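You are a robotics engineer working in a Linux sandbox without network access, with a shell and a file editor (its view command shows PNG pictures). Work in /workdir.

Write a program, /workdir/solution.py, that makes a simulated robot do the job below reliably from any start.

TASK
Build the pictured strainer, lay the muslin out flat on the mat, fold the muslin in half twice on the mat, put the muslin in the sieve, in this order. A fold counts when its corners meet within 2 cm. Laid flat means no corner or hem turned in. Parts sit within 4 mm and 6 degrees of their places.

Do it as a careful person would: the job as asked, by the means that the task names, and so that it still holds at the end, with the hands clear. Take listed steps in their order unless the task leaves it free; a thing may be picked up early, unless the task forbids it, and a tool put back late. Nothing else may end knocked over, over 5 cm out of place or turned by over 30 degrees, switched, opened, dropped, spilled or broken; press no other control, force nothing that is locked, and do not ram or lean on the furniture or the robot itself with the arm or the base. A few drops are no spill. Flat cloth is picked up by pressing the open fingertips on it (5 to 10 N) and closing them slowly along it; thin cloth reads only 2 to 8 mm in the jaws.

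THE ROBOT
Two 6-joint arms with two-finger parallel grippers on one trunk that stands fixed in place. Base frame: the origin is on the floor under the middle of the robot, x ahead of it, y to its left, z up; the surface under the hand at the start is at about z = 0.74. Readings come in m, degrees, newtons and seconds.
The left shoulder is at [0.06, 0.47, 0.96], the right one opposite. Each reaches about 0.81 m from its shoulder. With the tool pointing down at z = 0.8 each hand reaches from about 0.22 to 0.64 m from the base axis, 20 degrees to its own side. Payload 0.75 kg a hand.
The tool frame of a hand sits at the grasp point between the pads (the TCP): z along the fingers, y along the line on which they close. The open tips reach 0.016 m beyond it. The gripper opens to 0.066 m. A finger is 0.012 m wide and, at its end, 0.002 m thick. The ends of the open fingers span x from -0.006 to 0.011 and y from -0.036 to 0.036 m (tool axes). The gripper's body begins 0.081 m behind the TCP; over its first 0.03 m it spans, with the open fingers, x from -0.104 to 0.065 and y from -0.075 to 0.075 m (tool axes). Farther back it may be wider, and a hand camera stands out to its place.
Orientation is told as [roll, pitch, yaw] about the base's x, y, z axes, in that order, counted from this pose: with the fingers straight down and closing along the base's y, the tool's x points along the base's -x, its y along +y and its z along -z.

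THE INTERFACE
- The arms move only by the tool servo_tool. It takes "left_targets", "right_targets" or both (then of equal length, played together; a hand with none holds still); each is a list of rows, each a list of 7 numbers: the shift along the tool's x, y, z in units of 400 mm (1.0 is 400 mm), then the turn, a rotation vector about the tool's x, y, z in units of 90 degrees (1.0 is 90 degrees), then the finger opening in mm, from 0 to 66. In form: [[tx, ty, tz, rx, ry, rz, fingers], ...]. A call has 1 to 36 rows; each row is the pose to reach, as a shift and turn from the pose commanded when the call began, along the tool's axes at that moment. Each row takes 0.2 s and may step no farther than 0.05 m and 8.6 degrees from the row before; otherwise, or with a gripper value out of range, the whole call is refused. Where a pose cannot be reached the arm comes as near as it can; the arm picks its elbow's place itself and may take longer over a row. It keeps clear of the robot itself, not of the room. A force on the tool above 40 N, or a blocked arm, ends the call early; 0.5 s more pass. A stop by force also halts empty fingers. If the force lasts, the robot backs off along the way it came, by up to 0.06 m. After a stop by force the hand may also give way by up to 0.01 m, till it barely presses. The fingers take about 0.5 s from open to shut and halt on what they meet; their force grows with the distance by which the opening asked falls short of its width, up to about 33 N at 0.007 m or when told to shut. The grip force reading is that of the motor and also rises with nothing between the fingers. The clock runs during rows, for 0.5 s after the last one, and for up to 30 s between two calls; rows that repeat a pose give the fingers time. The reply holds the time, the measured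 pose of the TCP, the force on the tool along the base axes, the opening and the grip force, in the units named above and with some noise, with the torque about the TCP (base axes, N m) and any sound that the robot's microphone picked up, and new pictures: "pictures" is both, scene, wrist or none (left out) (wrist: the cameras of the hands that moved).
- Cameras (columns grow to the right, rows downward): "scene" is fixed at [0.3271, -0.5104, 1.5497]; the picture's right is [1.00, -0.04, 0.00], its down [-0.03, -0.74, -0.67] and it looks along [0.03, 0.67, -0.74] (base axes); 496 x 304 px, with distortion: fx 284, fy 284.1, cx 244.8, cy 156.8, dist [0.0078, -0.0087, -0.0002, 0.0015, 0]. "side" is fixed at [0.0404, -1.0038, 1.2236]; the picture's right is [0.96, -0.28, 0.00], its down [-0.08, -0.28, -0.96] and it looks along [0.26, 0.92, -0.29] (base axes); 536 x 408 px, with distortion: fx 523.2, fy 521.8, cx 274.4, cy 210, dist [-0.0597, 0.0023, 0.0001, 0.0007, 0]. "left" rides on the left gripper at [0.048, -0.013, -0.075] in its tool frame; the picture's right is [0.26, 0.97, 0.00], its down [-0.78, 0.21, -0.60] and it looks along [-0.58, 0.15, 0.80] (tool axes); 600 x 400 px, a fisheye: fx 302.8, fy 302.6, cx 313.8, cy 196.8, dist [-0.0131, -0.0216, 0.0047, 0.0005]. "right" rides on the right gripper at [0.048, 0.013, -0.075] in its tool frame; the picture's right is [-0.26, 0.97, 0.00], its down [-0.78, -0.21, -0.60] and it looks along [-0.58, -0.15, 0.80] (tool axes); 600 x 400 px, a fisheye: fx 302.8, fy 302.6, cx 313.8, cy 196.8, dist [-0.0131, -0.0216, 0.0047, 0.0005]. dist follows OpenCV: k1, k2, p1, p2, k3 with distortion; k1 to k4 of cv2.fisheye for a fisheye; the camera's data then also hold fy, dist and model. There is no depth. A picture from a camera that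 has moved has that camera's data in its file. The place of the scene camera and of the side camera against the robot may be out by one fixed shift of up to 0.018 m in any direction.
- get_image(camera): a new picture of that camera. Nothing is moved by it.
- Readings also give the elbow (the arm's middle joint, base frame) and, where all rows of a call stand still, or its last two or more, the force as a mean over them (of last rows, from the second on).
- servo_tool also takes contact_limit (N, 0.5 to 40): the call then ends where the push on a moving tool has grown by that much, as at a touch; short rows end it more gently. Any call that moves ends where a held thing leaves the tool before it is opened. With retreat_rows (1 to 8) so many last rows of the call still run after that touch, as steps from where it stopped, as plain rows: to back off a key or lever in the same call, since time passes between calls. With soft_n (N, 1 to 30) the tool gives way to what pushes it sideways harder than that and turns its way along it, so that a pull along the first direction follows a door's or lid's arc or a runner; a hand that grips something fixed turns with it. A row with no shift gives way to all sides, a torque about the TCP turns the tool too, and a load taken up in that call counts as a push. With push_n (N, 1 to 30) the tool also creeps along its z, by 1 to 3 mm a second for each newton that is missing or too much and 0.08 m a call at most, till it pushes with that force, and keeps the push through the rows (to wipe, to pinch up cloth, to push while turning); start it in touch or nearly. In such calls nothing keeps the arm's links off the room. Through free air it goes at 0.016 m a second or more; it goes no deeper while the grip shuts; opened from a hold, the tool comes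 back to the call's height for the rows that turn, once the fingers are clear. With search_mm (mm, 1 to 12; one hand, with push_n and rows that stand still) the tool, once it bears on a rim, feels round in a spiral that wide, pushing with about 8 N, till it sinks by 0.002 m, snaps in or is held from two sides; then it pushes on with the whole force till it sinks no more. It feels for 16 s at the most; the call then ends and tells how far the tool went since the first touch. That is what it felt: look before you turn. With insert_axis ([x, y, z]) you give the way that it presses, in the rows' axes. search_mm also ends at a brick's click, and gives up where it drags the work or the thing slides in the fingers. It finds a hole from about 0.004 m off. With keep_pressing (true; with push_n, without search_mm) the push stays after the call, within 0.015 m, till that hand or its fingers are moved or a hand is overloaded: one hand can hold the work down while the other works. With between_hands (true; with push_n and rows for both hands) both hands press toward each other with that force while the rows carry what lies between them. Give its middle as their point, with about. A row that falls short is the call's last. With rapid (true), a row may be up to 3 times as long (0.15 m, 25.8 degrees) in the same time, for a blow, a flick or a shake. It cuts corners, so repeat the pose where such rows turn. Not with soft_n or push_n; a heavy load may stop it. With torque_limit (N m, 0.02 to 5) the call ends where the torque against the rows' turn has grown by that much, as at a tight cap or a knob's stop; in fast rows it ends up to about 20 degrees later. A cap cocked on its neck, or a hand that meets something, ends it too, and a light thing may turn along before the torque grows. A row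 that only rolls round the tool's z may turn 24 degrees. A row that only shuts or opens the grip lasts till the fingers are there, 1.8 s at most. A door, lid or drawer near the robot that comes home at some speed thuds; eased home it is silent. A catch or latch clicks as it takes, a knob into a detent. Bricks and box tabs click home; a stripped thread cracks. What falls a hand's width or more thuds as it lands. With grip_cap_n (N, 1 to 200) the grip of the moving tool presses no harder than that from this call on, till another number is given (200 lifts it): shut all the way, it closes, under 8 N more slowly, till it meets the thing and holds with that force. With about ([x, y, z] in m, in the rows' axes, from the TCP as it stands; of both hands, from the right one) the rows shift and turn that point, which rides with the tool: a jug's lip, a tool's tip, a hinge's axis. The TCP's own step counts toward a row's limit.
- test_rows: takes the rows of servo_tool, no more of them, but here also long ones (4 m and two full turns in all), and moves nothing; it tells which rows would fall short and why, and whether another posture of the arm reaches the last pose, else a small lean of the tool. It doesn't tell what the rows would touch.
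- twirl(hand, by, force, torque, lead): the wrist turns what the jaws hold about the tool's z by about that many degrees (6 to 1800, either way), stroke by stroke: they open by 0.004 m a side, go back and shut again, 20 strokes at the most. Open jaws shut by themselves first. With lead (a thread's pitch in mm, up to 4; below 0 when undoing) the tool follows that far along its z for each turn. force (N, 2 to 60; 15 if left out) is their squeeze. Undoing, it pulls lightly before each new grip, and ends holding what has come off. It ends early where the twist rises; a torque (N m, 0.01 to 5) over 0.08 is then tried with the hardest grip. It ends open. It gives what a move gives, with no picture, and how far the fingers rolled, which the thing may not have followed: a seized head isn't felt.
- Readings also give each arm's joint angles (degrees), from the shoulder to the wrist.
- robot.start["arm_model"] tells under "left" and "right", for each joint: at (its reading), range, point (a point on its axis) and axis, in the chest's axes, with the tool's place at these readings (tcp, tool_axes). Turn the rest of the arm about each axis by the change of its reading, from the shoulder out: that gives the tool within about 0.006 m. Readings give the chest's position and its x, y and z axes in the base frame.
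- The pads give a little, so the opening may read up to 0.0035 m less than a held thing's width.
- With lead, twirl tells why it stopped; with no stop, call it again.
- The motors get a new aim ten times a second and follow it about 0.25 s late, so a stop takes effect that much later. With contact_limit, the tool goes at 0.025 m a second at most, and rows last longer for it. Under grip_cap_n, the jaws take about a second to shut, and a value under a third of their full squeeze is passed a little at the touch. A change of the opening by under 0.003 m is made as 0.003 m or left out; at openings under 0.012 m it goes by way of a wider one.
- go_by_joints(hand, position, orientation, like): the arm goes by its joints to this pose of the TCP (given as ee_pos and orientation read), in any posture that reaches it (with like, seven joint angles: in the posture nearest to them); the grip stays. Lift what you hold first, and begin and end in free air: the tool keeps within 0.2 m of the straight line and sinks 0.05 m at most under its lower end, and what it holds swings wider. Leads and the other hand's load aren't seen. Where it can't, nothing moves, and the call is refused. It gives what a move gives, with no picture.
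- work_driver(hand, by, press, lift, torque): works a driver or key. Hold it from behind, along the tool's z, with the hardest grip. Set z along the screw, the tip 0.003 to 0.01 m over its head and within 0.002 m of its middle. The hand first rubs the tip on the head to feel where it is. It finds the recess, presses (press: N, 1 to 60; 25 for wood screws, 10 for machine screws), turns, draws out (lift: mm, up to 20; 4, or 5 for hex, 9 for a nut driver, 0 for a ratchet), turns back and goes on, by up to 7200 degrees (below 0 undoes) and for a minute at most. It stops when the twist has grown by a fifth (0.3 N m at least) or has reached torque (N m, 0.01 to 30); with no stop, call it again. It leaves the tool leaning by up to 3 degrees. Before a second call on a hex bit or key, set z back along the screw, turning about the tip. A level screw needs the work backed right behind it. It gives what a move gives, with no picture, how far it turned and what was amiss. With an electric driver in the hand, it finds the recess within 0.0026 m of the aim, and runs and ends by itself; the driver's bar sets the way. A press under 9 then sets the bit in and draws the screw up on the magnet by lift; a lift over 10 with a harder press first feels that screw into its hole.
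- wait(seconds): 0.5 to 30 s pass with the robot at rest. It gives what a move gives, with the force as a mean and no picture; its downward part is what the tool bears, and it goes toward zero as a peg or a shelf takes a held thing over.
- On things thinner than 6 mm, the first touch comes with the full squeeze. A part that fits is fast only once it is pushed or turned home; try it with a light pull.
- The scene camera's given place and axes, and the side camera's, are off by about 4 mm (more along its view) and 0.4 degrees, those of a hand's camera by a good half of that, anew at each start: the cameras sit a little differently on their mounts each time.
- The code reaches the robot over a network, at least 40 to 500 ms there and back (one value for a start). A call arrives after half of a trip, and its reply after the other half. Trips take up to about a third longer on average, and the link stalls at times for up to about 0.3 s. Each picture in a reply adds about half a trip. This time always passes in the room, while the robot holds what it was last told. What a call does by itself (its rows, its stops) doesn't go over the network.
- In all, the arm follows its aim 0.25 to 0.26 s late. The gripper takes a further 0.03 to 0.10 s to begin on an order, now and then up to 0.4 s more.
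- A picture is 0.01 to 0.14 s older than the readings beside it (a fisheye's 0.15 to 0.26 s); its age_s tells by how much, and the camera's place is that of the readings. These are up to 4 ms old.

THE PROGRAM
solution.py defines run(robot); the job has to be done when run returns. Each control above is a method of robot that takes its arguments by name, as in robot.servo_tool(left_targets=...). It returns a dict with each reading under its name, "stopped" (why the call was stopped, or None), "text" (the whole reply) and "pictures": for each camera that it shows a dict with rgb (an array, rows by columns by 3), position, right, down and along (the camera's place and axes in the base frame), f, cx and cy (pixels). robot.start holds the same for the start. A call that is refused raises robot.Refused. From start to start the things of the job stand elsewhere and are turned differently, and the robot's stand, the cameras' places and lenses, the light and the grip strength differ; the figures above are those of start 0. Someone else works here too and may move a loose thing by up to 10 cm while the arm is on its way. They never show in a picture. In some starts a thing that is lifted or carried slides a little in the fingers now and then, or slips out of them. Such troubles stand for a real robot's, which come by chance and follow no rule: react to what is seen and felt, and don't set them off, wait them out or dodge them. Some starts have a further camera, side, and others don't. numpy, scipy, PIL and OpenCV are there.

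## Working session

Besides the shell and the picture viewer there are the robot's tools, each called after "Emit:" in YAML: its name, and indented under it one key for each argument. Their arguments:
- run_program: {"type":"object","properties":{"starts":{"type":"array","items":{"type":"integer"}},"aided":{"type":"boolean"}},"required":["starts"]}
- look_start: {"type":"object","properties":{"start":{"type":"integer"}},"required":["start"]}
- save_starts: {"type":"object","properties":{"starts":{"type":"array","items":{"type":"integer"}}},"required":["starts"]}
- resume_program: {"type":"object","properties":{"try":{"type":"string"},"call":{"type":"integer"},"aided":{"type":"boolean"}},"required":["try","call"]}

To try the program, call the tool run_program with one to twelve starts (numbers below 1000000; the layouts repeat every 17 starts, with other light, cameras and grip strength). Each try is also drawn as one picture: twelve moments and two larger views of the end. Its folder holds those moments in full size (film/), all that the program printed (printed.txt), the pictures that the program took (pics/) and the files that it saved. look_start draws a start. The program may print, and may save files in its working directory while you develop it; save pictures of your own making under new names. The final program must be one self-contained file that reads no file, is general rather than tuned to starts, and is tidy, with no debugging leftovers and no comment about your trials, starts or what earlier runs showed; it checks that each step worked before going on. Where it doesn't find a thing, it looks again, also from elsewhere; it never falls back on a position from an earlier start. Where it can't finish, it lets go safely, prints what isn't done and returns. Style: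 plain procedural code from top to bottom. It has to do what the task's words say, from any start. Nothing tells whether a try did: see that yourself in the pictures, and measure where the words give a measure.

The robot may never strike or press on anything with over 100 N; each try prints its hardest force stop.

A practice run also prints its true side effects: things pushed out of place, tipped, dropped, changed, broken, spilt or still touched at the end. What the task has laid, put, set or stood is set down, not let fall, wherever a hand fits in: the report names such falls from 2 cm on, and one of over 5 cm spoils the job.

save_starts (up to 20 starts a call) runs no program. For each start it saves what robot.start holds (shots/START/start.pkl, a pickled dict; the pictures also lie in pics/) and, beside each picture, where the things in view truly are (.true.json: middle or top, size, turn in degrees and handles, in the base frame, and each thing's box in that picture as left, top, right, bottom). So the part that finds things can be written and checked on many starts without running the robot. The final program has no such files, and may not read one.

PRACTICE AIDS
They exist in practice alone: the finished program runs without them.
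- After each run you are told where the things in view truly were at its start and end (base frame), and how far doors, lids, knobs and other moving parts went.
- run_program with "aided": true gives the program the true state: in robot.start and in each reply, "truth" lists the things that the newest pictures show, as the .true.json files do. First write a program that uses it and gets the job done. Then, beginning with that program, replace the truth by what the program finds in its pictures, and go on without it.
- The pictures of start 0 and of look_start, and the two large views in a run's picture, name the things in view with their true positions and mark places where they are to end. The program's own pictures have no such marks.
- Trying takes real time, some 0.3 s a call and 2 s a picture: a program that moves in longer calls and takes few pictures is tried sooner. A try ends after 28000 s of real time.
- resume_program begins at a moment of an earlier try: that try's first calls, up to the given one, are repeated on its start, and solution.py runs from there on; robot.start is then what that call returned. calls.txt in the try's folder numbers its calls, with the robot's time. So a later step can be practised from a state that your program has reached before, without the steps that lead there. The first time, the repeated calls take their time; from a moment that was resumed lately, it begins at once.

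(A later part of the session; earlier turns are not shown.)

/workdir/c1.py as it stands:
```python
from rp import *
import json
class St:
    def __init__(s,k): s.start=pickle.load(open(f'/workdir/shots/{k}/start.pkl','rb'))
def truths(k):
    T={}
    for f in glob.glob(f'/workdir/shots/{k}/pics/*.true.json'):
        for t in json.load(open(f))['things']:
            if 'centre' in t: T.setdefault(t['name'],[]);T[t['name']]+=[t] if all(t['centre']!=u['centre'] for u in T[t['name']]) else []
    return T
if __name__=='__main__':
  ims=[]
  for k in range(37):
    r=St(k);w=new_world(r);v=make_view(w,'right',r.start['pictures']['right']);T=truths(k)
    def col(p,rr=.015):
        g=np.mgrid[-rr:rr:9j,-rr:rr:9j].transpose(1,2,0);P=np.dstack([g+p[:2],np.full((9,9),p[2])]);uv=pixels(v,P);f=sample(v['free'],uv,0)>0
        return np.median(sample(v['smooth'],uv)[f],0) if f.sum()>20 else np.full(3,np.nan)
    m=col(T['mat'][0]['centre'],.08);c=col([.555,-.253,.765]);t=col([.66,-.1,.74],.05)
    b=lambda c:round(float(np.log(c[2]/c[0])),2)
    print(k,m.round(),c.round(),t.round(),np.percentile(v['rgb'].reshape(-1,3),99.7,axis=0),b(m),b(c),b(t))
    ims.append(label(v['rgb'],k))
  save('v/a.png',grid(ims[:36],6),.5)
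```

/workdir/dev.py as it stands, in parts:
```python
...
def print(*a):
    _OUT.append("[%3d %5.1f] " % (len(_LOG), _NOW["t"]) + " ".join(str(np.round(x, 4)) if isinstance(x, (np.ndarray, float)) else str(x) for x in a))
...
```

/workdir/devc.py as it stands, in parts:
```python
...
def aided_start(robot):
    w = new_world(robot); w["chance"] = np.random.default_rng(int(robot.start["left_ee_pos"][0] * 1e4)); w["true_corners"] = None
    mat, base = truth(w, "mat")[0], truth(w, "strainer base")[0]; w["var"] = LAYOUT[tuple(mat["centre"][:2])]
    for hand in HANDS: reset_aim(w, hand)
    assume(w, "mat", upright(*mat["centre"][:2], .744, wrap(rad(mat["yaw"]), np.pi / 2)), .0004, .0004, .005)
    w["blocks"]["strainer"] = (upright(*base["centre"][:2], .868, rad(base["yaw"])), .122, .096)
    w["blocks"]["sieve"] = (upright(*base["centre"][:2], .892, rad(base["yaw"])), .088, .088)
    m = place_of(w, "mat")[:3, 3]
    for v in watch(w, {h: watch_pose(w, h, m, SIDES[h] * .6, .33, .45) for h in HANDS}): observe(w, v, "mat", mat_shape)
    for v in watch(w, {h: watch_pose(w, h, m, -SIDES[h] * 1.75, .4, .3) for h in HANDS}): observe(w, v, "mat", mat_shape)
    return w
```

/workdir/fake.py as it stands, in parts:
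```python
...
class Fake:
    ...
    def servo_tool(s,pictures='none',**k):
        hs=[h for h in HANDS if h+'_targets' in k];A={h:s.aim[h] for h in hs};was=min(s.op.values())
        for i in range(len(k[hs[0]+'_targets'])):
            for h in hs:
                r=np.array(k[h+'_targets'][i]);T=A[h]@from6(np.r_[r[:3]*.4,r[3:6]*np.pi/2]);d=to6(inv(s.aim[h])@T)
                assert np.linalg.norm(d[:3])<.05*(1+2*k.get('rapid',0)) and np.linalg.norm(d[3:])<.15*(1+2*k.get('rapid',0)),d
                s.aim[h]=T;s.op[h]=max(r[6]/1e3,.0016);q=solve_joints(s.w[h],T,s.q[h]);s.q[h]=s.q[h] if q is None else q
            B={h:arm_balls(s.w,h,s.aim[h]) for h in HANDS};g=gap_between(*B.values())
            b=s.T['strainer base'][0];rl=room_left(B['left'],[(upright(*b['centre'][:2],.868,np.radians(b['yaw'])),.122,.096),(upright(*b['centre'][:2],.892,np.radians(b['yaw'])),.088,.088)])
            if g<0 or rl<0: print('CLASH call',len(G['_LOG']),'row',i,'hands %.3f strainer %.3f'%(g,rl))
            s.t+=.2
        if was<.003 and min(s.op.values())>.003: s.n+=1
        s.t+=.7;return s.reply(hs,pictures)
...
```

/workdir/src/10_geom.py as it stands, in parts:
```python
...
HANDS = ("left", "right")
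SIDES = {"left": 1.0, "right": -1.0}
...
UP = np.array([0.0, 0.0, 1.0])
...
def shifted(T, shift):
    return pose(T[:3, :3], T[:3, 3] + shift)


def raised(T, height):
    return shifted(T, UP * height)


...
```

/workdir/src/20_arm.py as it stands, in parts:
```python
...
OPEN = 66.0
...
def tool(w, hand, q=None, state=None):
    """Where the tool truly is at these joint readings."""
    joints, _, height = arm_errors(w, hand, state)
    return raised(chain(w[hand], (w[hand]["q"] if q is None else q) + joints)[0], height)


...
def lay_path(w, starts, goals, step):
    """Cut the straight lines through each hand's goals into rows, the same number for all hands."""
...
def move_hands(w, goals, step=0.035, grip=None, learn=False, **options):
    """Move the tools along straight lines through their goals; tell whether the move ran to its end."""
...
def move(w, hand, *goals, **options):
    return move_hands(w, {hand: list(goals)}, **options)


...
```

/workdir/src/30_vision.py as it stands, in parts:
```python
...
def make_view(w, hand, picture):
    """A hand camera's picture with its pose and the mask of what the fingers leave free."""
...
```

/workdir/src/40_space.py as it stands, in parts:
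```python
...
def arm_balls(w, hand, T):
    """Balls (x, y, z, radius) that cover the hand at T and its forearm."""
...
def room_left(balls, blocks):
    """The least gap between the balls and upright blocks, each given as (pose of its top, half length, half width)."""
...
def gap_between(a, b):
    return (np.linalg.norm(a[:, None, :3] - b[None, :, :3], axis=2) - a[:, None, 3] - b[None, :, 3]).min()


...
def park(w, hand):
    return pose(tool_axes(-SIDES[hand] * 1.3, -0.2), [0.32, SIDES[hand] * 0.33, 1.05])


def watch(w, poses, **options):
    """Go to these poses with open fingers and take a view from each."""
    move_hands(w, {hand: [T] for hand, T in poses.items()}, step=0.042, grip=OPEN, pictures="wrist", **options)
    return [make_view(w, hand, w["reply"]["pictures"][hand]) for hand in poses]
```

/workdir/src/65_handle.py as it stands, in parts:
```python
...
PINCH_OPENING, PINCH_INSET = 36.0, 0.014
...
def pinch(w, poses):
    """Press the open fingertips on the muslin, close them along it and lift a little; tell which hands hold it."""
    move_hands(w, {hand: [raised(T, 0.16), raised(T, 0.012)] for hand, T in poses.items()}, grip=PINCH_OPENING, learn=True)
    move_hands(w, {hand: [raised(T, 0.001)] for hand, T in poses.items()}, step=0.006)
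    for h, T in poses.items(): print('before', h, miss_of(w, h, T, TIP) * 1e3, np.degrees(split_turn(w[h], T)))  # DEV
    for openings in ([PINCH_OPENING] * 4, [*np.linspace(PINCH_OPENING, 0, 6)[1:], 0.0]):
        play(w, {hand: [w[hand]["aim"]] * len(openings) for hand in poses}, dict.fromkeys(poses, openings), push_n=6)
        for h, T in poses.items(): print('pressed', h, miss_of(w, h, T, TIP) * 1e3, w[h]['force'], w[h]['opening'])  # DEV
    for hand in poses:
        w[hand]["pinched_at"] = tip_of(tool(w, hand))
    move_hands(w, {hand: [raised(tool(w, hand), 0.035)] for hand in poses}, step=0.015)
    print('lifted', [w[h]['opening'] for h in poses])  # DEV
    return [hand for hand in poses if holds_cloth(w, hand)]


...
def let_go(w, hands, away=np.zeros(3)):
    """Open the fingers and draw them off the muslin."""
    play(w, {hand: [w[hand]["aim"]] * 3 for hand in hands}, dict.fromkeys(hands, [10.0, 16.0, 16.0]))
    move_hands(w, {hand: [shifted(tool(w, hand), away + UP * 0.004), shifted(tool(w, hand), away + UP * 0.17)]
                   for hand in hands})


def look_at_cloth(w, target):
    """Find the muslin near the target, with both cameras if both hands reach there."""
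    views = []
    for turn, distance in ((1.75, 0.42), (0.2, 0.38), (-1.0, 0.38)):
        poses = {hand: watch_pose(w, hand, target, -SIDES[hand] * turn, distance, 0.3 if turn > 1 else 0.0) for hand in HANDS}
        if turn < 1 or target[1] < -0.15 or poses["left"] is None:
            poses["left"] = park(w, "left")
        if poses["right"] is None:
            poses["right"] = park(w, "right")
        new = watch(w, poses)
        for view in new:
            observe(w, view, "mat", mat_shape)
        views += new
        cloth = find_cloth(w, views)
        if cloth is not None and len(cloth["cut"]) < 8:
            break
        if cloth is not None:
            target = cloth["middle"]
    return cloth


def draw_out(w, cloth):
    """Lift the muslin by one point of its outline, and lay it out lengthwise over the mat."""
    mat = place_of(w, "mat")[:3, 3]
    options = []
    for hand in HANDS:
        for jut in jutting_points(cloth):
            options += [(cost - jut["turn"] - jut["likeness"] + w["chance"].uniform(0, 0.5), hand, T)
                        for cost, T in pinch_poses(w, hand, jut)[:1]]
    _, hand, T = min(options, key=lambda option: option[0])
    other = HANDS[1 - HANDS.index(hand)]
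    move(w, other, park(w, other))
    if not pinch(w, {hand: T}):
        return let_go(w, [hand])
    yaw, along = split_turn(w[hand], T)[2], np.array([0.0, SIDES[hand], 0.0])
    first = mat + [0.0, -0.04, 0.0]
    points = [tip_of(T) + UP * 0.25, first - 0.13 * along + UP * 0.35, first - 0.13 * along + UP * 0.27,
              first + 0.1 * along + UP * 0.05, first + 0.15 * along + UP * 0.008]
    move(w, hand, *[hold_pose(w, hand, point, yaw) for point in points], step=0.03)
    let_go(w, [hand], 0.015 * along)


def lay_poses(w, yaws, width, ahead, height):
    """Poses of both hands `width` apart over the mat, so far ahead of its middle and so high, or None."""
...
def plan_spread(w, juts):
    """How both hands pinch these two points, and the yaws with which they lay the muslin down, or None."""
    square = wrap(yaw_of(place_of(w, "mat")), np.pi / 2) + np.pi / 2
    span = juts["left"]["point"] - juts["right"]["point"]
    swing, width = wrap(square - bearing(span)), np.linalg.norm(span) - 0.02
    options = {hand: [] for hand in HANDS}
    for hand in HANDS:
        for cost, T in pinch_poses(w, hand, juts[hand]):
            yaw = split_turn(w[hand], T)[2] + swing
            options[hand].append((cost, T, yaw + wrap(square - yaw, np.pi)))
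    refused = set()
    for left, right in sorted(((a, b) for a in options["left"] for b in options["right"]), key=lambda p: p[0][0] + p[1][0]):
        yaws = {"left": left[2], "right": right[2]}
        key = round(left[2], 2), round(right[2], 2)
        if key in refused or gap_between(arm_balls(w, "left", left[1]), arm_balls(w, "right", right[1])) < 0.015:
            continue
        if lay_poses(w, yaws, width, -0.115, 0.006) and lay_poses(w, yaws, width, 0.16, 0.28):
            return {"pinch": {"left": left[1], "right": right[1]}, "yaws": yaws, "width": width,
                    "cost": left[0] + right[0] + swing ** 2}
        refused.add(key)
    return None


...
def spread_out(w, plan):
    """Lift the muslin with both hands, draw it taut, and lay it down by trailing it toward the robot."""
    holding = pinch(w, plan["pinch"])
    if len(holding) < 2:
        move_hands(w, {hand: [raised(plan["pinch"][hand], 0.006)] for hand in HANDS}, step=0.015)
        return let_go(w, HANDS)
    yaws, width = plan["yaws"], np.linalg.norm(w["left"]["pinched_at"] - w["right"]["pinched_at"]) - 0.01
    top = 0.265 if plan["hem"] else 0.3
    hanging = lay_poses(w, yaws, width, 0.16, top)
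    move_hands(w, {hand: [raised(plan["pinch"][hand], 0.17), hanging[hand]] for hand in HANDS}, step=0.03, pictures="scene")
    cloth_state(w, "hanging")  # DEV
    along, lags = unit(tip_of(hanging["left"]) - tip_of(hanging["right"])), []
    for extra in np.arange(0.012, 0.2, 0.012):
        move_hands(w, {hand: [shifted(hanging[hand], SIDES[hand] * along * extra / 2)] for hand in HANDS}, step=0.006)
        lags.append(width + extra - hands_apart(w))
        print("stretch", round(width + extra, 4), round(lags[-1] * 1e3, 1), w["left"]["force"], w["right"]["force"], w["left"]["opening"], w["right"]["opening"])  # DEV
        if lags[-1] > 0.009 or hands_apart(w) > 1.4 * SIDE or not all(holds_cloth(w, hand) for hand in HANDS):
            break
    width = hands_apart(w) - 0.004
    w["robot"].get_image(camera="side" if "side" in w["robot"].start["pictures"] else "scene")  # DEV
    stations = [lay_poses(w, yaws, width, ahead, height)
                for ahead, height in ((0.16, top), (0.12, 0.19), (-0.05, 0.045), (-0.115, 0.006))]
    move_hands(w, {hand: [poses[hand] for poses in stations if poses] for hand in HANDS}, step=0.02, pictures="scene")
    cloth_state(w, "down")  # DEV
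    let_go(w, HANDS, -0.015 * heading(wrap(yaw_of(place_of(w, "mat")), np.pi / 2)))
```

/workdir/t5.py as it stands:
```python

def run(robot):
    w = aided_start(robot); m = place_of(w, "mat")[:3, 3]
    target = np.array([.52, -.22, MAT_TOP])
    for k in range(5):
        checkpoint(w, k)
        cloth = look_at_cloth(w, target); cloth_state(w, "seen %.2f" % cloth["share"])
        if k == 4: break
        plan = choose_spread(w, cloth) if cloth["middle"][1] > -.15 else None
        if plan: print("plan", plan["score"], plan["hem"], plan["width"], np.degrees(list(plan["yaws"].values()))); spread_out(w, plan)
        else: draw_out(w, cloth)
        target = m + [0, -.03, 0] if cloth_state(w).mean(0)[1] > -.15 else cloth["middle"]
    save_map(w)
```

```bash
cd /workdir && python3 - <<'EOF'
s=open('/workdir/src/40_space.py').read()
a=s.index('def watch(w, poses')
s=s[:a]+'''def clearance(w, poses):
    """The least gap that the hands, at these poses or where they are, leave to each other and to what stands there."""
    balls = [arm_balls(w, hand, poses[hand] if hand in poses else tool(w, hand)) for hand in HANDS]
    return min(gap_between(*balls), *(room_left(own, w["blocks"].values()) for own in balls))


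def travel(w, goals, then=None, **options):
    """Take the hands to their goals through free air, by a detour if the straight way is too tight."""
    starts, still = {hand: tool(w, hand) for hand in goals}, {hand: tool(w, hand) for hand in HANDS}
    enough, routes = min(0.02, clearance(w, goals) - 0.002, clearance(w, starts) - 0.002), []
    for aside, up in ((0, 0), (0.04, 0), (0, 0.06), (0.08, 0), (0.06, 0.08), (0.12, 0.04), (0, 0.16), (0.12, 0.16)):
        route = {hand: [shifted(T, [0, SIDES[hand] * aside, up]) for T in (starts[hand], goal) if aside or up] + [goal]
                 for hand, goal in goals.items()}
        paths = lay_path(w, starts, route, 0.04)
        routes.append((min(clearance(w, {**still, **dict(zip(paths, poses))}) for poses in zip(*paths.values())), route))
        if routes[-1][0] >= enough:
            break
    route = max(routes, key=lambda pair: pair[0])[1]
    if max(r[0] for r in routes) < enough: print("TIGHT", max(r[0] for r in routes))  # DEV
    return move_hands(w, {hand: route[hand] + (then[hand] if then else []) for hand in goals}, **{"step": 0.042, **options})


def watch(w, poses):
    """Go to these poses with open fingers and take a view from each."""
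    travel(w, poses, grip=OPEN, pictures="wrist")
    return [make_view(w, hand, w["reply"]["pictures"][hand]) for hand in poses]
'''
open('/workdir/src/40_space.py','w').write(s)
s=open('/workdir/src/65_handle.py').read()
s=s.replace('''    move_hands(w, {hand: [raised(T, 0.16), raised(T, 0.012)] for hand, T in poses.items()}, grip=PINCH_OPENING, learn=True)
''','''    travel(w, {hand: raised(T, 0.1) for hand, T in poses.items()}, {hand: [raised(T, 0.012)] for hand, T in poses.items()},
           grip=PINCH_OPENING, learn=True)
''').replace("0.3 if turn > 1 else 0.0","0.42 if turn > 1 else 0.0").replace("move(w, other, park(w, other))","travel(w, {other: park(w, other)})")
s=s.replace("away + UP * 0.17","away + UP * 0.08")
s=s.replace('''    move_hands(w, {hand: [raised(plan["pinch"][hand], 0.17), hanging[hand]] for hand in HANDS}, step=0.03, pictures="scene")
''','''    move_hands(w, carry_route(w, plan, hanging), step=0.03, pictures="scene")
''')
s=s.replace('''        if lay_poses(w, yaws, width, -0.115, 0.006) and lay_poses(w, yaws, width, 0.16, 0.28):
            return {"pinch": {"left": left[1], "right": right[1]}, "yaws": yaws, "width": width,
                    "cost": left[0] + right[0] + swing ** 2}
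        refused.add(key)
    return None
''','''        hanging = lay_poses(w, yaws, width, -0.115, 0.006) and lay_poses(w, yaws, width, 0.16, 0.28)
        plan = {"pinch": {"left": left[1], "right": right[1]}, "yaws": yaws, "width": width,
                "cost": left[0] + right[0] + swing ** 2}
        if not hanging:
            refused.add(key)
        elif tightest(w, plan["pinch"], carry_route(w, plan, hanging)) > 0.005:
            return plan
    return None


def carry_route(w, plan, hanging):
    return {hand: [raised(plan["pinch"][hand], 0.17), hanging[hand]] for hand in HANDS}
''')
open('/workdir/src/65_handle.py','w').write(s)
s=open('/workdir/src/40_space.py').read()
s=s.replace('''def travel(w''','''def tightest(w, starts, route):
    paths, still = lay_path(w, starts, route, 0.04), {hand: tool(w, hand) for hand in HANDS}
    return min(clearance(w, {**still, **dict(zip(paths, poses))}) for poses in zip(*paths.values()))


def travel(w''').replace('''        paths = lay_path(w, starts, route, 0.04)
        routes.append((min(clearance(w, {**still, **dict(zip(paths, poses))}) for poses in zip(*paths.values())), route))
''','''        routes.append((tightest(w, starts, route), route))
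''').replace("starts, still = {hand: tool(w, hand) for hand in goals}, {hand: tool(w, hand) for hand in HANDS}","starts = {hand: tool(w, hand) for hand in goals}")
open('/workdir/src/40_space.py','w').write(s)
s=open('/workdir/devc.py').read()
s=s.replace("SIDES[h] * .6, .33, .45","SIDES[h] * 1.0, .33, .55").replace("1.75, .4, .3","1.75, .4, .42")
open('/workdir/devc.py','w').write(s)
s=open('/workdir/fake.py').read()
s=s.replace("if g<0 or rl<0: print('CLASH call',len(G['_LOG']),'row',i,'hands %.3f strainer %.3f'%(g,rl))","worst=np.minimum(worst,[g,rl])").replace("was=min(s.op.values())","was=min(s.op.values());worst=np.ones(2)").replace("        if was<.003","        if worst.min()<0: print('CLASH call',len(G['_LOG']),worst)\n        if was<.003")
open('/workdir/fake.py','w').write(s)
EOF
./mk t5.py && time python3 fake.py 0 6 12 2 11 14| cut -c1-200 | tail -30; grep -c TIGHT /tmp/fk/log.txt; tail -1 /tmp/fk/log.txt | cut -c1-20
```

```text
start 0
wall 6 cpu 6   cloth seen 0.98 [[0.544, -0.183, 0.741], [0.49, -0.228, 0.741], [0.584, -0.291, 0.767], [0.629, -0.221, 0.741]] 0.22 0.789 [0.07  0.116 0.087 0.093]
start 6
wall 5 cpu 5   cloth seen 0.98 [[0.544, -0.183, 0.741], [0.49, -0.228, 0.741], [0.584, -0.291, 0.767], [0.629, -0.221, 0.741]] 0.22 0.789 [0.07  0.116 0.087 0.093]
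start 12
wall 5 cpu 5   cloth seen 0.98 [[0.544, -0.183, 0.741], [0.49, -0.228, 0.741], [0.584, -0.291, 0.767], [0.629, -0.221, 0.741]] 0.22 0.789 [0.07  0.116 0.087 0.093]
start 2
wall 5 cpu 5   cloth seen 0.98 [[0.544, -0.183, 0.741], [0.49, -0.228, 0.741], [0.584, -0.291, 0.767], [0.629, -0.221, 0.741]] 0.22 0.789 [0.07  0.116 0.087 0.093]
start 11
wall 5 cpu 5   cloth seen 0.98 [[0.544, -0.183, 0.741], [0.49, -0.228, 0.741], [0.584, -0.291, 0.767], [0.629, -0.221, 0.741]] 0.22 0.789 [0.07  0.116 0.087 0.093]
start 14
wall 5 cpu 5   cloth seen 0.98 [[0.544, -0.183, 0.741], [0.49, -0.228, 0.741], [0.584, -0.291, 0.767], [0.629, -0.221, 0.741]] 0.22 0.789 [0.07  0.116 0.087 0.093]
0
[ 86 223.5]   cloth 
real	0m31.060s
user	0m30.398s
sys	0m0.978s
```

Emit:
run_program:
  starts: [0,1,2,3,4,6,11,12]
  aided: true

```text
start 0: the program ran to its end; ended at 205 s after 60 calls; force stops 0; side effects: none; picture: runs/009_start0/film.png
truly, at the start (base frame, m): strainer base middle [0.333, 0.348, 0.748], turned -89.0 degrees; drip dish middle [0.591, 0.543, 0.76], turned -85.0 degrees; catch can middle [0.506, 0.571, 0.774], turned -85.0 degrees; strainer post middle [0.512, 0.687, 0.81], turned -85.0 degrees; strainer post middle [0.516, 0.642, 0.81], turned -85.0 degrees; strainer post middle [0.571, 0.692, 0.81], turned -85.0 degrees; strainer post middle [0.575, 0.647, 0.81], turned -85.0 degrees; tin hopper middle [0.332, 0.662, 0.784], turned -89.0 degrees; sieve middle [0.544, 0.368, 0.757], turned -97.0 degrees; muslin middle [0.555, -0.253, 0.754], its own corners [[0.544, -0.183, 0.741], [0.49, -0.228, 0.741], [0.584, -0.291, 0.767], [0.629, -0.221, 0.741]], 22% lying open; mat top [0.409, 0.009, 0.744], turned -74.0 degrees; sieve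 top [0.544, 0.368, 0.744], turned -97.0 degrees; mat middle [0.409, 0.009, 0.742], turned -74.0 degrees; hopper board middle [0.332, 0.662, 0.772], turned -89.0 degrees; leg board middle [0.549, 0.605, 0.75], turned -85.0 degrees
truly, at the end (base frame, m): strainer base middle [0.333, 0.348, 0.748], turned -89.0 degrees; drip dish middle [0.591, 0.543, 0.76], turned -85.0 degrees; catch can middle [0.506, 0.571, 0.774], turned -85.0 degrees; strainer post middle [0.512, 0.687, 0.81], turned -85.0 degrees; strainer post middle [0.516, 0.642, 0.81], turned -85.0 degrees; strainer post middle [0.571, 0.692, 0.81], turned -85.0 degrees; strainer post middle [0.575, 0.647, 0.81], turned -85.0 degrees; tin hopper middle [0.332, 0.662, 0.784], turned -89.0 degrees; sieve middle [0.545, 0.366, 0.757], turned -97.0 degrees; muslin middle [0.331, -0.03, 0.75], its own corners [[0.432, -0.004, 0.745], [0.273, 0.07, 0.749], [0.374, -0.059, 0.746], [0.343, -0.154, 0.773]], 36% lying open; mat top [0.409, 0.009, 0.744], turned -74.0 degrees; sieve top [0.545, 0.366, 0.744], turned -97.0 degrees; mat middle [0.409, 0.009, 0.742], turned -74.0 degrees
wall 623 cpu 6    cloth seen 0.34 [[0.432, -0.004, 0.745], [0.273, 0.07, 0.749], [0.374, -0.059, 0.746], [0.343, -0.154, 0.773]] 0.36 0.777 [0.175 0.164 0.104 0.177]

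start 1: the program ran to its end; ended at 154 s after 51 calls; force stops 0; side effects: none; picture: runs/009_start1/film.png
truly, at the start (base frame, m): strainer base middle [0.338, 0.353, 0.748], turned -87.0 degrees; drip dish middle [0.583, 0.548, 0.76], turned -91.0 degrees; catch can middle [0.502, 0.585, 0.774], turned -91.0 degrees; strainer post middle [0.521, 0.7, 0.81], turned -91.0 degrees; strainer post middle [0.52, 0.655, 0.81], turned -91.0 degrees; strainer post middle [0.581, 0.699, 0.81], turned -91.0 degrees; strainer post middle [0.58, 0.654, 0.81], turned -91.0 degrees; tin hopper middle [0.335, 0.661, 0.784], turned -85.0 degrees; sieve middle [0.57, 0.355, 0.757], turned -97.0 degrees; muslin middle [0.555, -0.253, 0.754], its own corners [[0.544, -0.183, 0.741], [0.49, -0.228, 0.741], [0.584, -0.291, 0.767], [0.629, -0.221, 0.741]], 22% lying open; mat top [0.404, 0.049, 0.744], turned -87.0 degrees; sieve top [0.57, 0.355, 0.744], turned -97.0 degrees; mat middle [0.404, 0.049, 0.742], turned -87.0 degrees; hopper board middle [0.335, 0.661, 0.772], turned -85.0 degrees; leg board middle [0.549, 0.614, 0.75], turned -91.0 degrees
truly, at the end (base frame, m): strainer base middle [0.338, 0.353, 0.748], turned -87.0 degrees; drip dish middle [0.583, 0.548, 0.76], turned -91.0 degrees; catch can middle [0.502, 0.585, 0.774], turned -91.0 degrees; strainer post middle [0.521, 0.7, 0.81], turned -91.0 degrees; strainer post middle [0.52, 0.655, 0.81], turned -91.0 degrees; strainer post middle [0.581, 0.699, 0.81], turned -91.0 degrees; strainer post middle [0.58, 0.654, 0.81], turned -91.0 degrees; tin hopper middle [0.335, 0.661, 0.784], turned -85.0 degrees; sieve middle [0.558, 0.354, 0.757], turned -94.0 degrees; muslin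 middle [0.555, -0.253, 0.754], its own corners [[0.544, -0.183, 0.741], [0.49, -0.228, 0.741], [0.584, -0.291, 0.767], [0.629, -0.221, 0.741]], 22% lying open; mat top [0.404, 0.049, 0.744], turned -87.0 degrees; sieve top [0.558, 0.354, 0.744], turned -94.0 degrees; mat middle [0.404, 0.049, 0.742], turned -87.0 degrees; leaflet middle [0.882, 0.262, 0.873], turned -82.0 degrees; hopper board middle [0.335, 0.661, 0.772], turned -85.0 degrees
wall 243 cpu 9   cloth seen 0.39 [[0.544, -0.183, 0.741], [0.49, -0.228, 0.741], [0.584, -0.291, 0.767], [0.629, -0.221, 0.741]] 0.22 0.789 [0.07  0.116 0.087 0.093]

start 2: the program ran to its end; ended at 180 s after 54 calls; force stops 0; side effects: none; picture: runs/009_start2/film.png
truly, at the start (base frame, m): strainer base middle [0.298, 0.404, 0.748], turned -93.0 degrees; drip dish middle [0.596, 0.55, 0.76], turned -85.0 degrees; catch can middle [0.511, 0.578, 0.774], turned -85.0 degrees; strainer post middle [0.517, 0.694, 0.81], turned -85.0 degrees; strainer post middle [0.521, 0.649, 0.81], turned -85.0 degrees; strainer post middle [0.577, 0.699, 0.81], turned -85.0 degrees; strainer post middle [0.581, 0.654, 0.81], turned -85.0 degrees; tin hopper middle [0.342, 0.697, 0.784], turned -93.0 degrees; sieve middle [0.535, 0.376, 0.757], turned -98.0 degrees; muslin middle [0.555, -0.253, 0.754], its own corners [[0.544, -0.183, 0.741], [0.49, -0.228, 0.741], [0.584, -0.291, 0.767], [0.629, -0.221, 0.741]], 22% lying open; mat top [0.41, 0.046, 0.744], turned -109.0 degrees; sieve top [0.535, 0.376, 0.744], turned -98.0 degrees; mat middle [0.41, 0.046, 0.742], turned -109.0 degrees; hopper board middle [0.342, 0.697, 0.772], turned -93.0 degrees; yellow t-shirt middle [0.542, 0.881, 0.773], its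 own corners (two of the hem, then the upper outer ends) [[0.557, 0.925, 0.741], [0.562, 0.87, 0.741], [0.561, 0.782, 0.741], [0.491, 0.926, 0.741]], the middle of its top edge [0.54, 0.851, 0.797], 19% lying open
truly, at the end (base frame, m): strainer base middle [0.298, 0.404, 0.748], turned -93.0 degrees; drip dish middle [0.596, 0.55, 0.76], turned -85.0 degrees; catch can middle [0.511, 0.578, 0.774], turned -85.0 degrees; strainer post middle [0.517, 0.694, 0.81], turned -85.0 degrees; strainer post middle [0.521, 0.649, 0.81], turned -85.0 degrees; strainer post middle [0.577, 0.699, 0.81], turned -85.0 degrees; strainer post middle [0.581, 0.654, 0.81], turned -85.0 degrees; tin hopper middle [0.342, 0.697, 0.784], turned -93.0 degrees; sieve middle [0.535, 0.376, 0.757], turned -98.0 degrees; muslin middle [0.317, 0.037, 0.749], its own corners [[0.468, 0.017, 0.748], [0.31, -0.095, 0.741], [0.252, 0.081, 0.744], [0.331, 0.191, 0.745]], 67% lying open; mat top [0.41, 0.046, 0.744], turned -109.0 degrees; sieve top [0.535, 0.376, 0.744], turned -98.0 degrees; mat middle [0.41, 0.046, 0.742], turned -109.0 degrees
wall 611 cpu 5 4]   cloth seen 0.66 [[0.468, 0.017, 0.748], [0.31, -0.095, 0.741], [0.252, 0.081, 0.744], [0.331, 0.191, 0.745]] 0.67 0.777 [0.194 0.185 0.135 0.221]

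start 3: the program ran to its end; ended at 145 s after 49 calls; force stops 2, the hardest at 52 N; side effects: none; picture: runs/009_start3/film.png
truly, at the start (base frame, m): strainer base middle [0.322, 0.379, 0.748], turned -101.0 degrees; drip dish middle [0.576, 0.545, 0.76], turned -90.0 degrees; catch can middle [0.494, 0.58, 0.774], turned -90.0 degrees; strainer post middle [0.51, 0.695, 0.81], turned -90.0 degrees; strainer post middle [0.51, 0.65, 0.81], turned -90.0 degrees; strainer post middle [0.57, 0.695, 0.81], turned -90.0 degrees; strainer post middle [0.57, 0.65, 0.81], turned -90.0 degrees; tin hopper middle [0.322, 0.697, 0.784], turned -91.0 degrees; sieve middle [0.553, 0.385, 0.757], turned -94.0 degrees; muslin middle [0.555, -0.253, 0.754], its own corners [[0.544, -0.183, 0.741], [0.49, -0.228, 0.741], [0.584, -0.291, 0.767], [0.629, -0.221, 0.741]], 22% lying open; mat top [0.428, 0.028, 0.744], turned -97.0 degrees; sieve top [0.553, 0.385, 0.744], turned -94.0 degrees; mat middle [0.428, 0.028, 0.742], turned -97.0 degrees; hopper board middle [0.322, 0.697, 0.772], turned -91.0 degrees; leg board middle [0.54, 0.61, 0.75], turned -90.0 degrees
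truly, at the end (base frame, m): strainer base middle [0.322, 0.379, 0.748], turned -101.0 degrees; drip dish middle [0.576, 0.545, 0.76], turned -90.0 degrees; catch can middle [0.494, 0.58, 0.774], turned -90.0 degrees; strainer post middle [0.51, 0.695, 0.81], turned -90.0 degrees; strainer post middle [0.51, 0.65, 0.81], turned -90.0 degrees; strainer post middle [0.57, 0.695, 0.81], turned -90.0 degrees; strainer post middle [0.57, 0.65, 0.81], turned -90.0 degrees; tin hopper middle [0.322, 0.697, 0.784], turned -91.0 degrees; sieve middle [0.549, 0.398, 0.757], turned -95.0 degrees; muslin middle [0.555, -0.253, 0.754], its own corners [[0.544, -0.183, 0.741], [0.49, -0.228, 0.741], [0.584, -0.291, 0.767], [0.629, -0.221, 0.741]], 22% lying open; mat top [0.428, 0.028, 0.744], turned -97.0 degrees; sieve top [0.549, 0.398, 0.744], turned -95.0 degrees; mat middle [0.428, 0.028, 0.742], turned -97.0 degrees
wall 227 cpu 11   cloth seen 0.58 [[0.544, -0.183, 0.741], [0.49, -0.228, 0.741], [0.584, -0.291, 0.767], [0.629, -0.221, 0.741]] 0.22 0.789 [0.07  0.116 0.087 0.093]

start 4: the program ran to its end; ended at 139 s after 47 calls; force stops 1, the hardest at 40 N; side effects: none; picture: runs/009_start4/film.png
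truly, at the start (base frame, m): strainer base middle [0.309, 0.37, 0.748], turned -89.0 degrees; drip dish middle [0.579, 0.554, 0.76], turned -90.0 degrees; catch can middle [0.497, 0.589, 0.774], turned -90.0 degrees; strainer post middle [0.513, 0.704, 0.81], turned -90.0 degrees; strainer post middle [0.513, 0.659, 0.81], turned -90.0 degrees; strainer post middle [0.573, 0.704, 0.81], turned -90.0 degrees; strainer post middle [0.573, 0.659, 0.81], turned -90.0 degrees; tin hopper middle [0.344, 0.689, 0.784], turned -92.0 degrees; sieve middle [0.535, 0.37, 0.757], turned -85.0 degrees; muslin middle [0.555, -0.253, 0.754], its own corners [[0.544, -0.183, 0.741], [0.49, -0.228, 0.741], [0.584, -0.291, 0.767], [0.629, -0.221, 0.741]], 22% lying open; mat top [0.417, 0.051, 0.744], turned -101.0 degrees; sieve top [0.535, 0.37, 0.744], turned -85.0 degrees; mat middle [0.417, 0.051, 0.742], turned -101.0 degrees; leg board middle [0.543, 0.619, 0.75], turned -90.0 degrees; hopper board middle [0.344, 0.689, 0.772], turned -92.0 degrees
truly, at the end (base frame, m): strainer base middle [0.309, 0.37, 0.748], turned -89.0 degrees; drip dish middle [0.579, 0.554, 0.76], turned -90.0 degrees; catch can middle [0.497, 0.589, 0.774], turned -90.0 degrees; strainer post middle [0.513, 0.704, 0.81], turned -90.0 degrees; strainer post middle [0.513, 0.659, 0.81], turned -90.0 degrees; strainer post middle [0.573, 0.704, 0.81], turned -90.0 degrees; strainer post middle [0.573, 0.659, 0.81], turned -90.0 degrees; tin hopper middle [0.344, 0.689, 0.784], turned -92.0 degrees; sieve middle [0.485, 0.327, 0.766], turned -66.0 degrees; muslin middle [0.555, -0.253, 0.754], its own corners [[0.544, -0.183, 0.741], [0.49, -0.228, 0.741], [0.584, -0.291, 0.767], [0.629, -0.221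, 0.741]], 22% lying open; mat top [0.417, 0.051, 0.744], turned -101.0 degrees; sieve top [0.484, 0.327, 0.753], turned -66.0 degrees; mat middle [0.417, 0.051, 0.742], turned -101.0 degrees
wall 218 cpu 9   cloth seen 0.30 [[0.544, -0.183, 0.741], [0.49, -0.228, 0.741], [0.584, -0.291, 0.767], [0.629, -0.221, 0.741]] 0.22 0.789 [0.07  0.116 0.087 0.093]

start 6: the program ran to its end; ended at 171 s after 52 calls; force stops 1, the hardest at 46 N; side effects: none; picture: runs/009_start6/film.png
truly, at the start (base frame, m): strainer base middle [0.317, 0.357, 0.748], turned -92.0 degrees; drip dish middle [0.571, 0.547, 0.76], turned -94.0 degrees; catch can middle [0.492, 0.589, 0.774], turned -94.0 degrees; strainer post middle [0.517, 0.702, 0.81], turned -94.0 degrees; strainer post middle [0.513, 0.657, 0.81], turned -94.0 degrees; strainer post middle [0.577, 0.697, 0.81], turned -94.0 degrees; strainer post middle [0.573, 0.653, 0.81], turned -94.0 degrees; tin hopper middle [0.335, 0.638, 0.784], turned -90.0 degrees; sieve middle [0.534, 0.366, 0.757], turned -75.0 degrees; muslin middle [0.555, -0.253, 0.754], its own corners [[0.544, -0.183, 0.741], [0.49, -0.228, 0.741], [0.584, -0.291, 0.767], [0.629, -0.221, 0.741]], 22% lying open; mat top [0.397, 0.057, 0.744], turned -89.0 degrees; sieve top [0.534, 0.366, 0.744], turned -75.0 degrees; mat middle [0.397, 0.057, 0.742], turned -89.0 degrees; hopper board middle [0.335, 0.638, 0.772], turned -90.0 degrees; leg board middle [0.54, 0.615, 0.75], turned -94.0 degrees
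truly, at the end (base frame, m): strainer base middle [0.317, 0.357, 0.748], turned -92.0 degrees; drip dish middle [0.571, 0.547, 0.76], turned -94.0 degrees; catch can middle [0.492, 0.589, 0.774], turned -94.0 degrees; strainer post middle [0.517, 0.702, 0.81], turned -94.0 degrees; strainer post middle [0.513, 0.657, 0.81], turned -94.0 degrees; strainer post middle [0.577, 0.697, 0.81], turned -94.0 degrees; strainer post middle [0.573, 0.653, 0.81], turned -94.0 degrees; tin hopper middle [0.335, 0.638, 0.784], turned -90.0 degrees; sieve middle [0.311, 0.073, 0.761], turned -82.0 degrees; muslin middle [0.555, -0.253, 0.754], its own corners [[0.544, -0.183, 0.741], [0.49, -0.228, 0.741], [0.584, -0.291, 0.767], [0.629, -0.221, 0.741]], 22% lying open; mat top [0.397, 0.057, 0.744], turned -89.0 degrees; sieve top [0.311, 0.073, 0.748], turned -82.0 degrees; mat middle [0.397, 0.057, 0.742], turned -89.0 degrees; hopper board middle [0.335, 0.638, 0.772], turned -90.0 degrees
wall 262 cpu 8   cloth seen 0.21 [[0.544, -0.183, 0.741], [0.49, -0.228, 0.741], [0.584, -0.291, 0.767], [0.629, -0.221, 0.741]] 0.22 0.789 [0.07  0.116 0.087 0.093]

start 11: the program ran to its end; ended at 153 s after 49 calls; force stops 2, the hardest at 46 N; side effects: none; picture: runs/009_start11/film.png
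truly, at the start (base frame, m): strainer base middle [0.317, 0.344, 0.748], turned -87.0 degrees; drip dish middle [0.597, 0.551, 0.76], turned -85.0 degrees; catch can middle [0.512, 0.578, 0.774], turned -85.0 degrees; strainer post middle [0.517, 0.694, 0.81], turned -85.0 degrees; strainer post middle [0.521, 0.649, 0.81], turned -85.0 degrees; strainer post middle [0.577, 0.7, 0.81], turned -85.0 degrees; strainer post middle [0.581, 0.655, 0.81], turned -85.0 degrees; tin hopper middle [0.341, 0.636, 0.784], turned -94.0 degrees; sieve middle [0.539, 0.364, 0.757], turned -79.0 degrees; muslin middle [0.555, -0.253, 0.754], its own corners [[0.544, -0.183, 0.741], [0.49, -0.228, 0.741], [0.584, -0.291, 0.767], [0.629, -0.221, 0.741]], 22% lying open; mat top [0.423, 0.035, 0.744], turned -88.0 degrees; sieve top [0.539, 0.364, 0.744], turned -79.0 degrees; mat middle [0.423, 0.035, 0.742], turned -88.0 degrees; hopper board middle [0.341, 0.636, 0.772], turned -94.0 degrees; yellow t-shirt middle [0.542, 0.881, 0.773], its own corners (two of the hem, then the upper outer ends) [[0.557, 0.925, 0.741], [0.561, 0.87, 0.741], [0.561, 0.782, 0.741], [0.49, 0.926, 0.741]], the middle of its top edge [0.54, 0.851, 0.797], 19% lying open
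truly, at the end (base frame, m): strainer base middle [0.317, 0.344, 0.748], turned -87.0 degrees; drip dish middle [0.597, 0.551, 0.76], turned -85.0 degrees; catch can middle [0.512, 0.578, 0.774], turned -85.0 degrees; strainer post middle [0.517, 0.694, 0.81], turned -85.0 degrees; strainer post middle [0.521, 0.649, 0.81], turned -85.0 degrees; strainer post middle [0.577, 0.7, 0.81], turned -85.0 degrees; strainer post middle [0.581, 0.655, 0.81], turned -85.0 degrees; tin hopper middle [0.341, 0.636, 0.784], turned -94.0 degrees; sieve middle [0.562, 0.362, 0.757], turned -78.0 degrees; muslin middle [0.555, -0.253, 0.754], its own corners [[0.544, -0.183, 0.741], [0.49, -0.228, 0.741], [0.584, -0.291, 0.767], [0.629, -0.221, 0.741]], 22% lying open; mat top [0.423, 0.035, 0.744], turned -88.0 degrees; sieve top [0.562, 0.362, 0.744], turned -78.0 degrees; mat middle [0.423, 0.035, 0.742], turned -88.0 degrees; hopper board middle [0.341, 0.636, 0.772], turned -94.0 degrees; leaflet middle [0.87, 0.289, 0.873], turned -95.0 degrees
wall 234 cpu 8   cloth seen 0.27 [[0.544, -0.183, 0.741], [0.49, -0.228, 0.741], [0.584, -0.291, 0.767], [0.629, -0.221, 0.741]] 0.22 0.789 [0.07  0.116 0.087 0.093]

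start 12: the program ran to its end; ended at 153 s after 52 calls; force stops 1, the hardest at 40 N; side effects: none; picture: runs/009_start12/film.png
truly, at the start (base frame, m): strainer base middle [0.32, 0.392, 0.748], turned -89.0 degrees; drip dish middle [0.57, 0.553, 0.76], turned -90.0 degrees; catch can middle [0.488, 0.588, 0.774], turned -90.0 degrees; strainer post middle [0.504, 0.703, 0.81], turned -90.0 degrees; strainer post middle [0.504, 0.658, 0.81], turned -90.0 degrees; strainer post middle [0.564, 0.703, 0.81], turned -90.0 degrees; strainer post middle [0.564, 0.658, 0.81], turned -90.0 degrees; tin hopper middle [0.338, 0.663, 0.784], turned -88.0 degrees; sieve middle [0.56, 0.37, 0.757], turned -89.0 degrees; muslin middle [0.555, -0.253, 0.754], its own corners [[0.544, -0.183, 0.741], [0.49, -0.228, 0.741], [0.584, -0.291, 0.767], [0.629, -0.221, 0.741]], 22% lying open; mat top [0.439, 0.06, 0.744], turned -70.0 degrees; sieve top [0.56, 0.37, 0.744], turned -89.0 degrees; mat middle [0.439, 0.06, 0.742], turned -70.0 degrees; leg board middle [0.534, 0.618, 0.75], turned -90.0 degrees; hopper board middle [0.338, 0.663, 0.772], turned -88.0 degrees
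truly, at the end (base frame, m): strainer base middle [0.32, 0.392, 0.748], turned -89.0 degrees; drip dish middle [0.57, 0.553, 0.76], turned -90.0 degrees; catch can middle [0.488, 0.588, 0.774], turned -90.0 degrees; strainer post middle [0.504, 0.703, 0.81], turned -90.0 degrees; strainer post middle [0.504, 0.658, 0.81], turned -90.0 degrees; strainer post middle [0.564, 0.703, 0.81], turned -90.0 degrees; strainer post middle [0.564, 0.658, 0.81], turned -90.0 degrees; tin hopper middle [0.338, 0.663, 0.784], turned -88.0 degrees; sieve middle [0.554, 0.367, 0.757], turned -87.0 degrees; muslin middle [0.422, -0.026, 0.753], its own corners [[0.457, -0.011, 0.761], [0.419, 0.061, 0.745], [0.468, 0.09, 0.755], [0.407, -0.102, 0.764]], 38% lying open; mat top [0.439, 0.06, 0.744], turned -70.0 degrees; sieve top [0.554, 0.367, 0.744], turned -87.0 degrees; mat middle [0.439, 0.06, 0.742], turned -70.0 degrees; hopper board middle [0.338, 0.663, 0.772], turned -88.0 degrees
truly, parts that move: gift box front wall turns from 90 (shut) to 0 (open) degrees: -0 at the start, -0 to -0 on the way, -0 at the end
wall 326 cpu 8 ]   cloth seen 0.37 [[0.457, -0.011, 0.761], [0.419, 0.061, 0.745], [0.468, 0.09, 0.755], [0.407, -0.102, 0.764]] 0.38 0.775 [0.083 0.058 0.202 0.104]
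```

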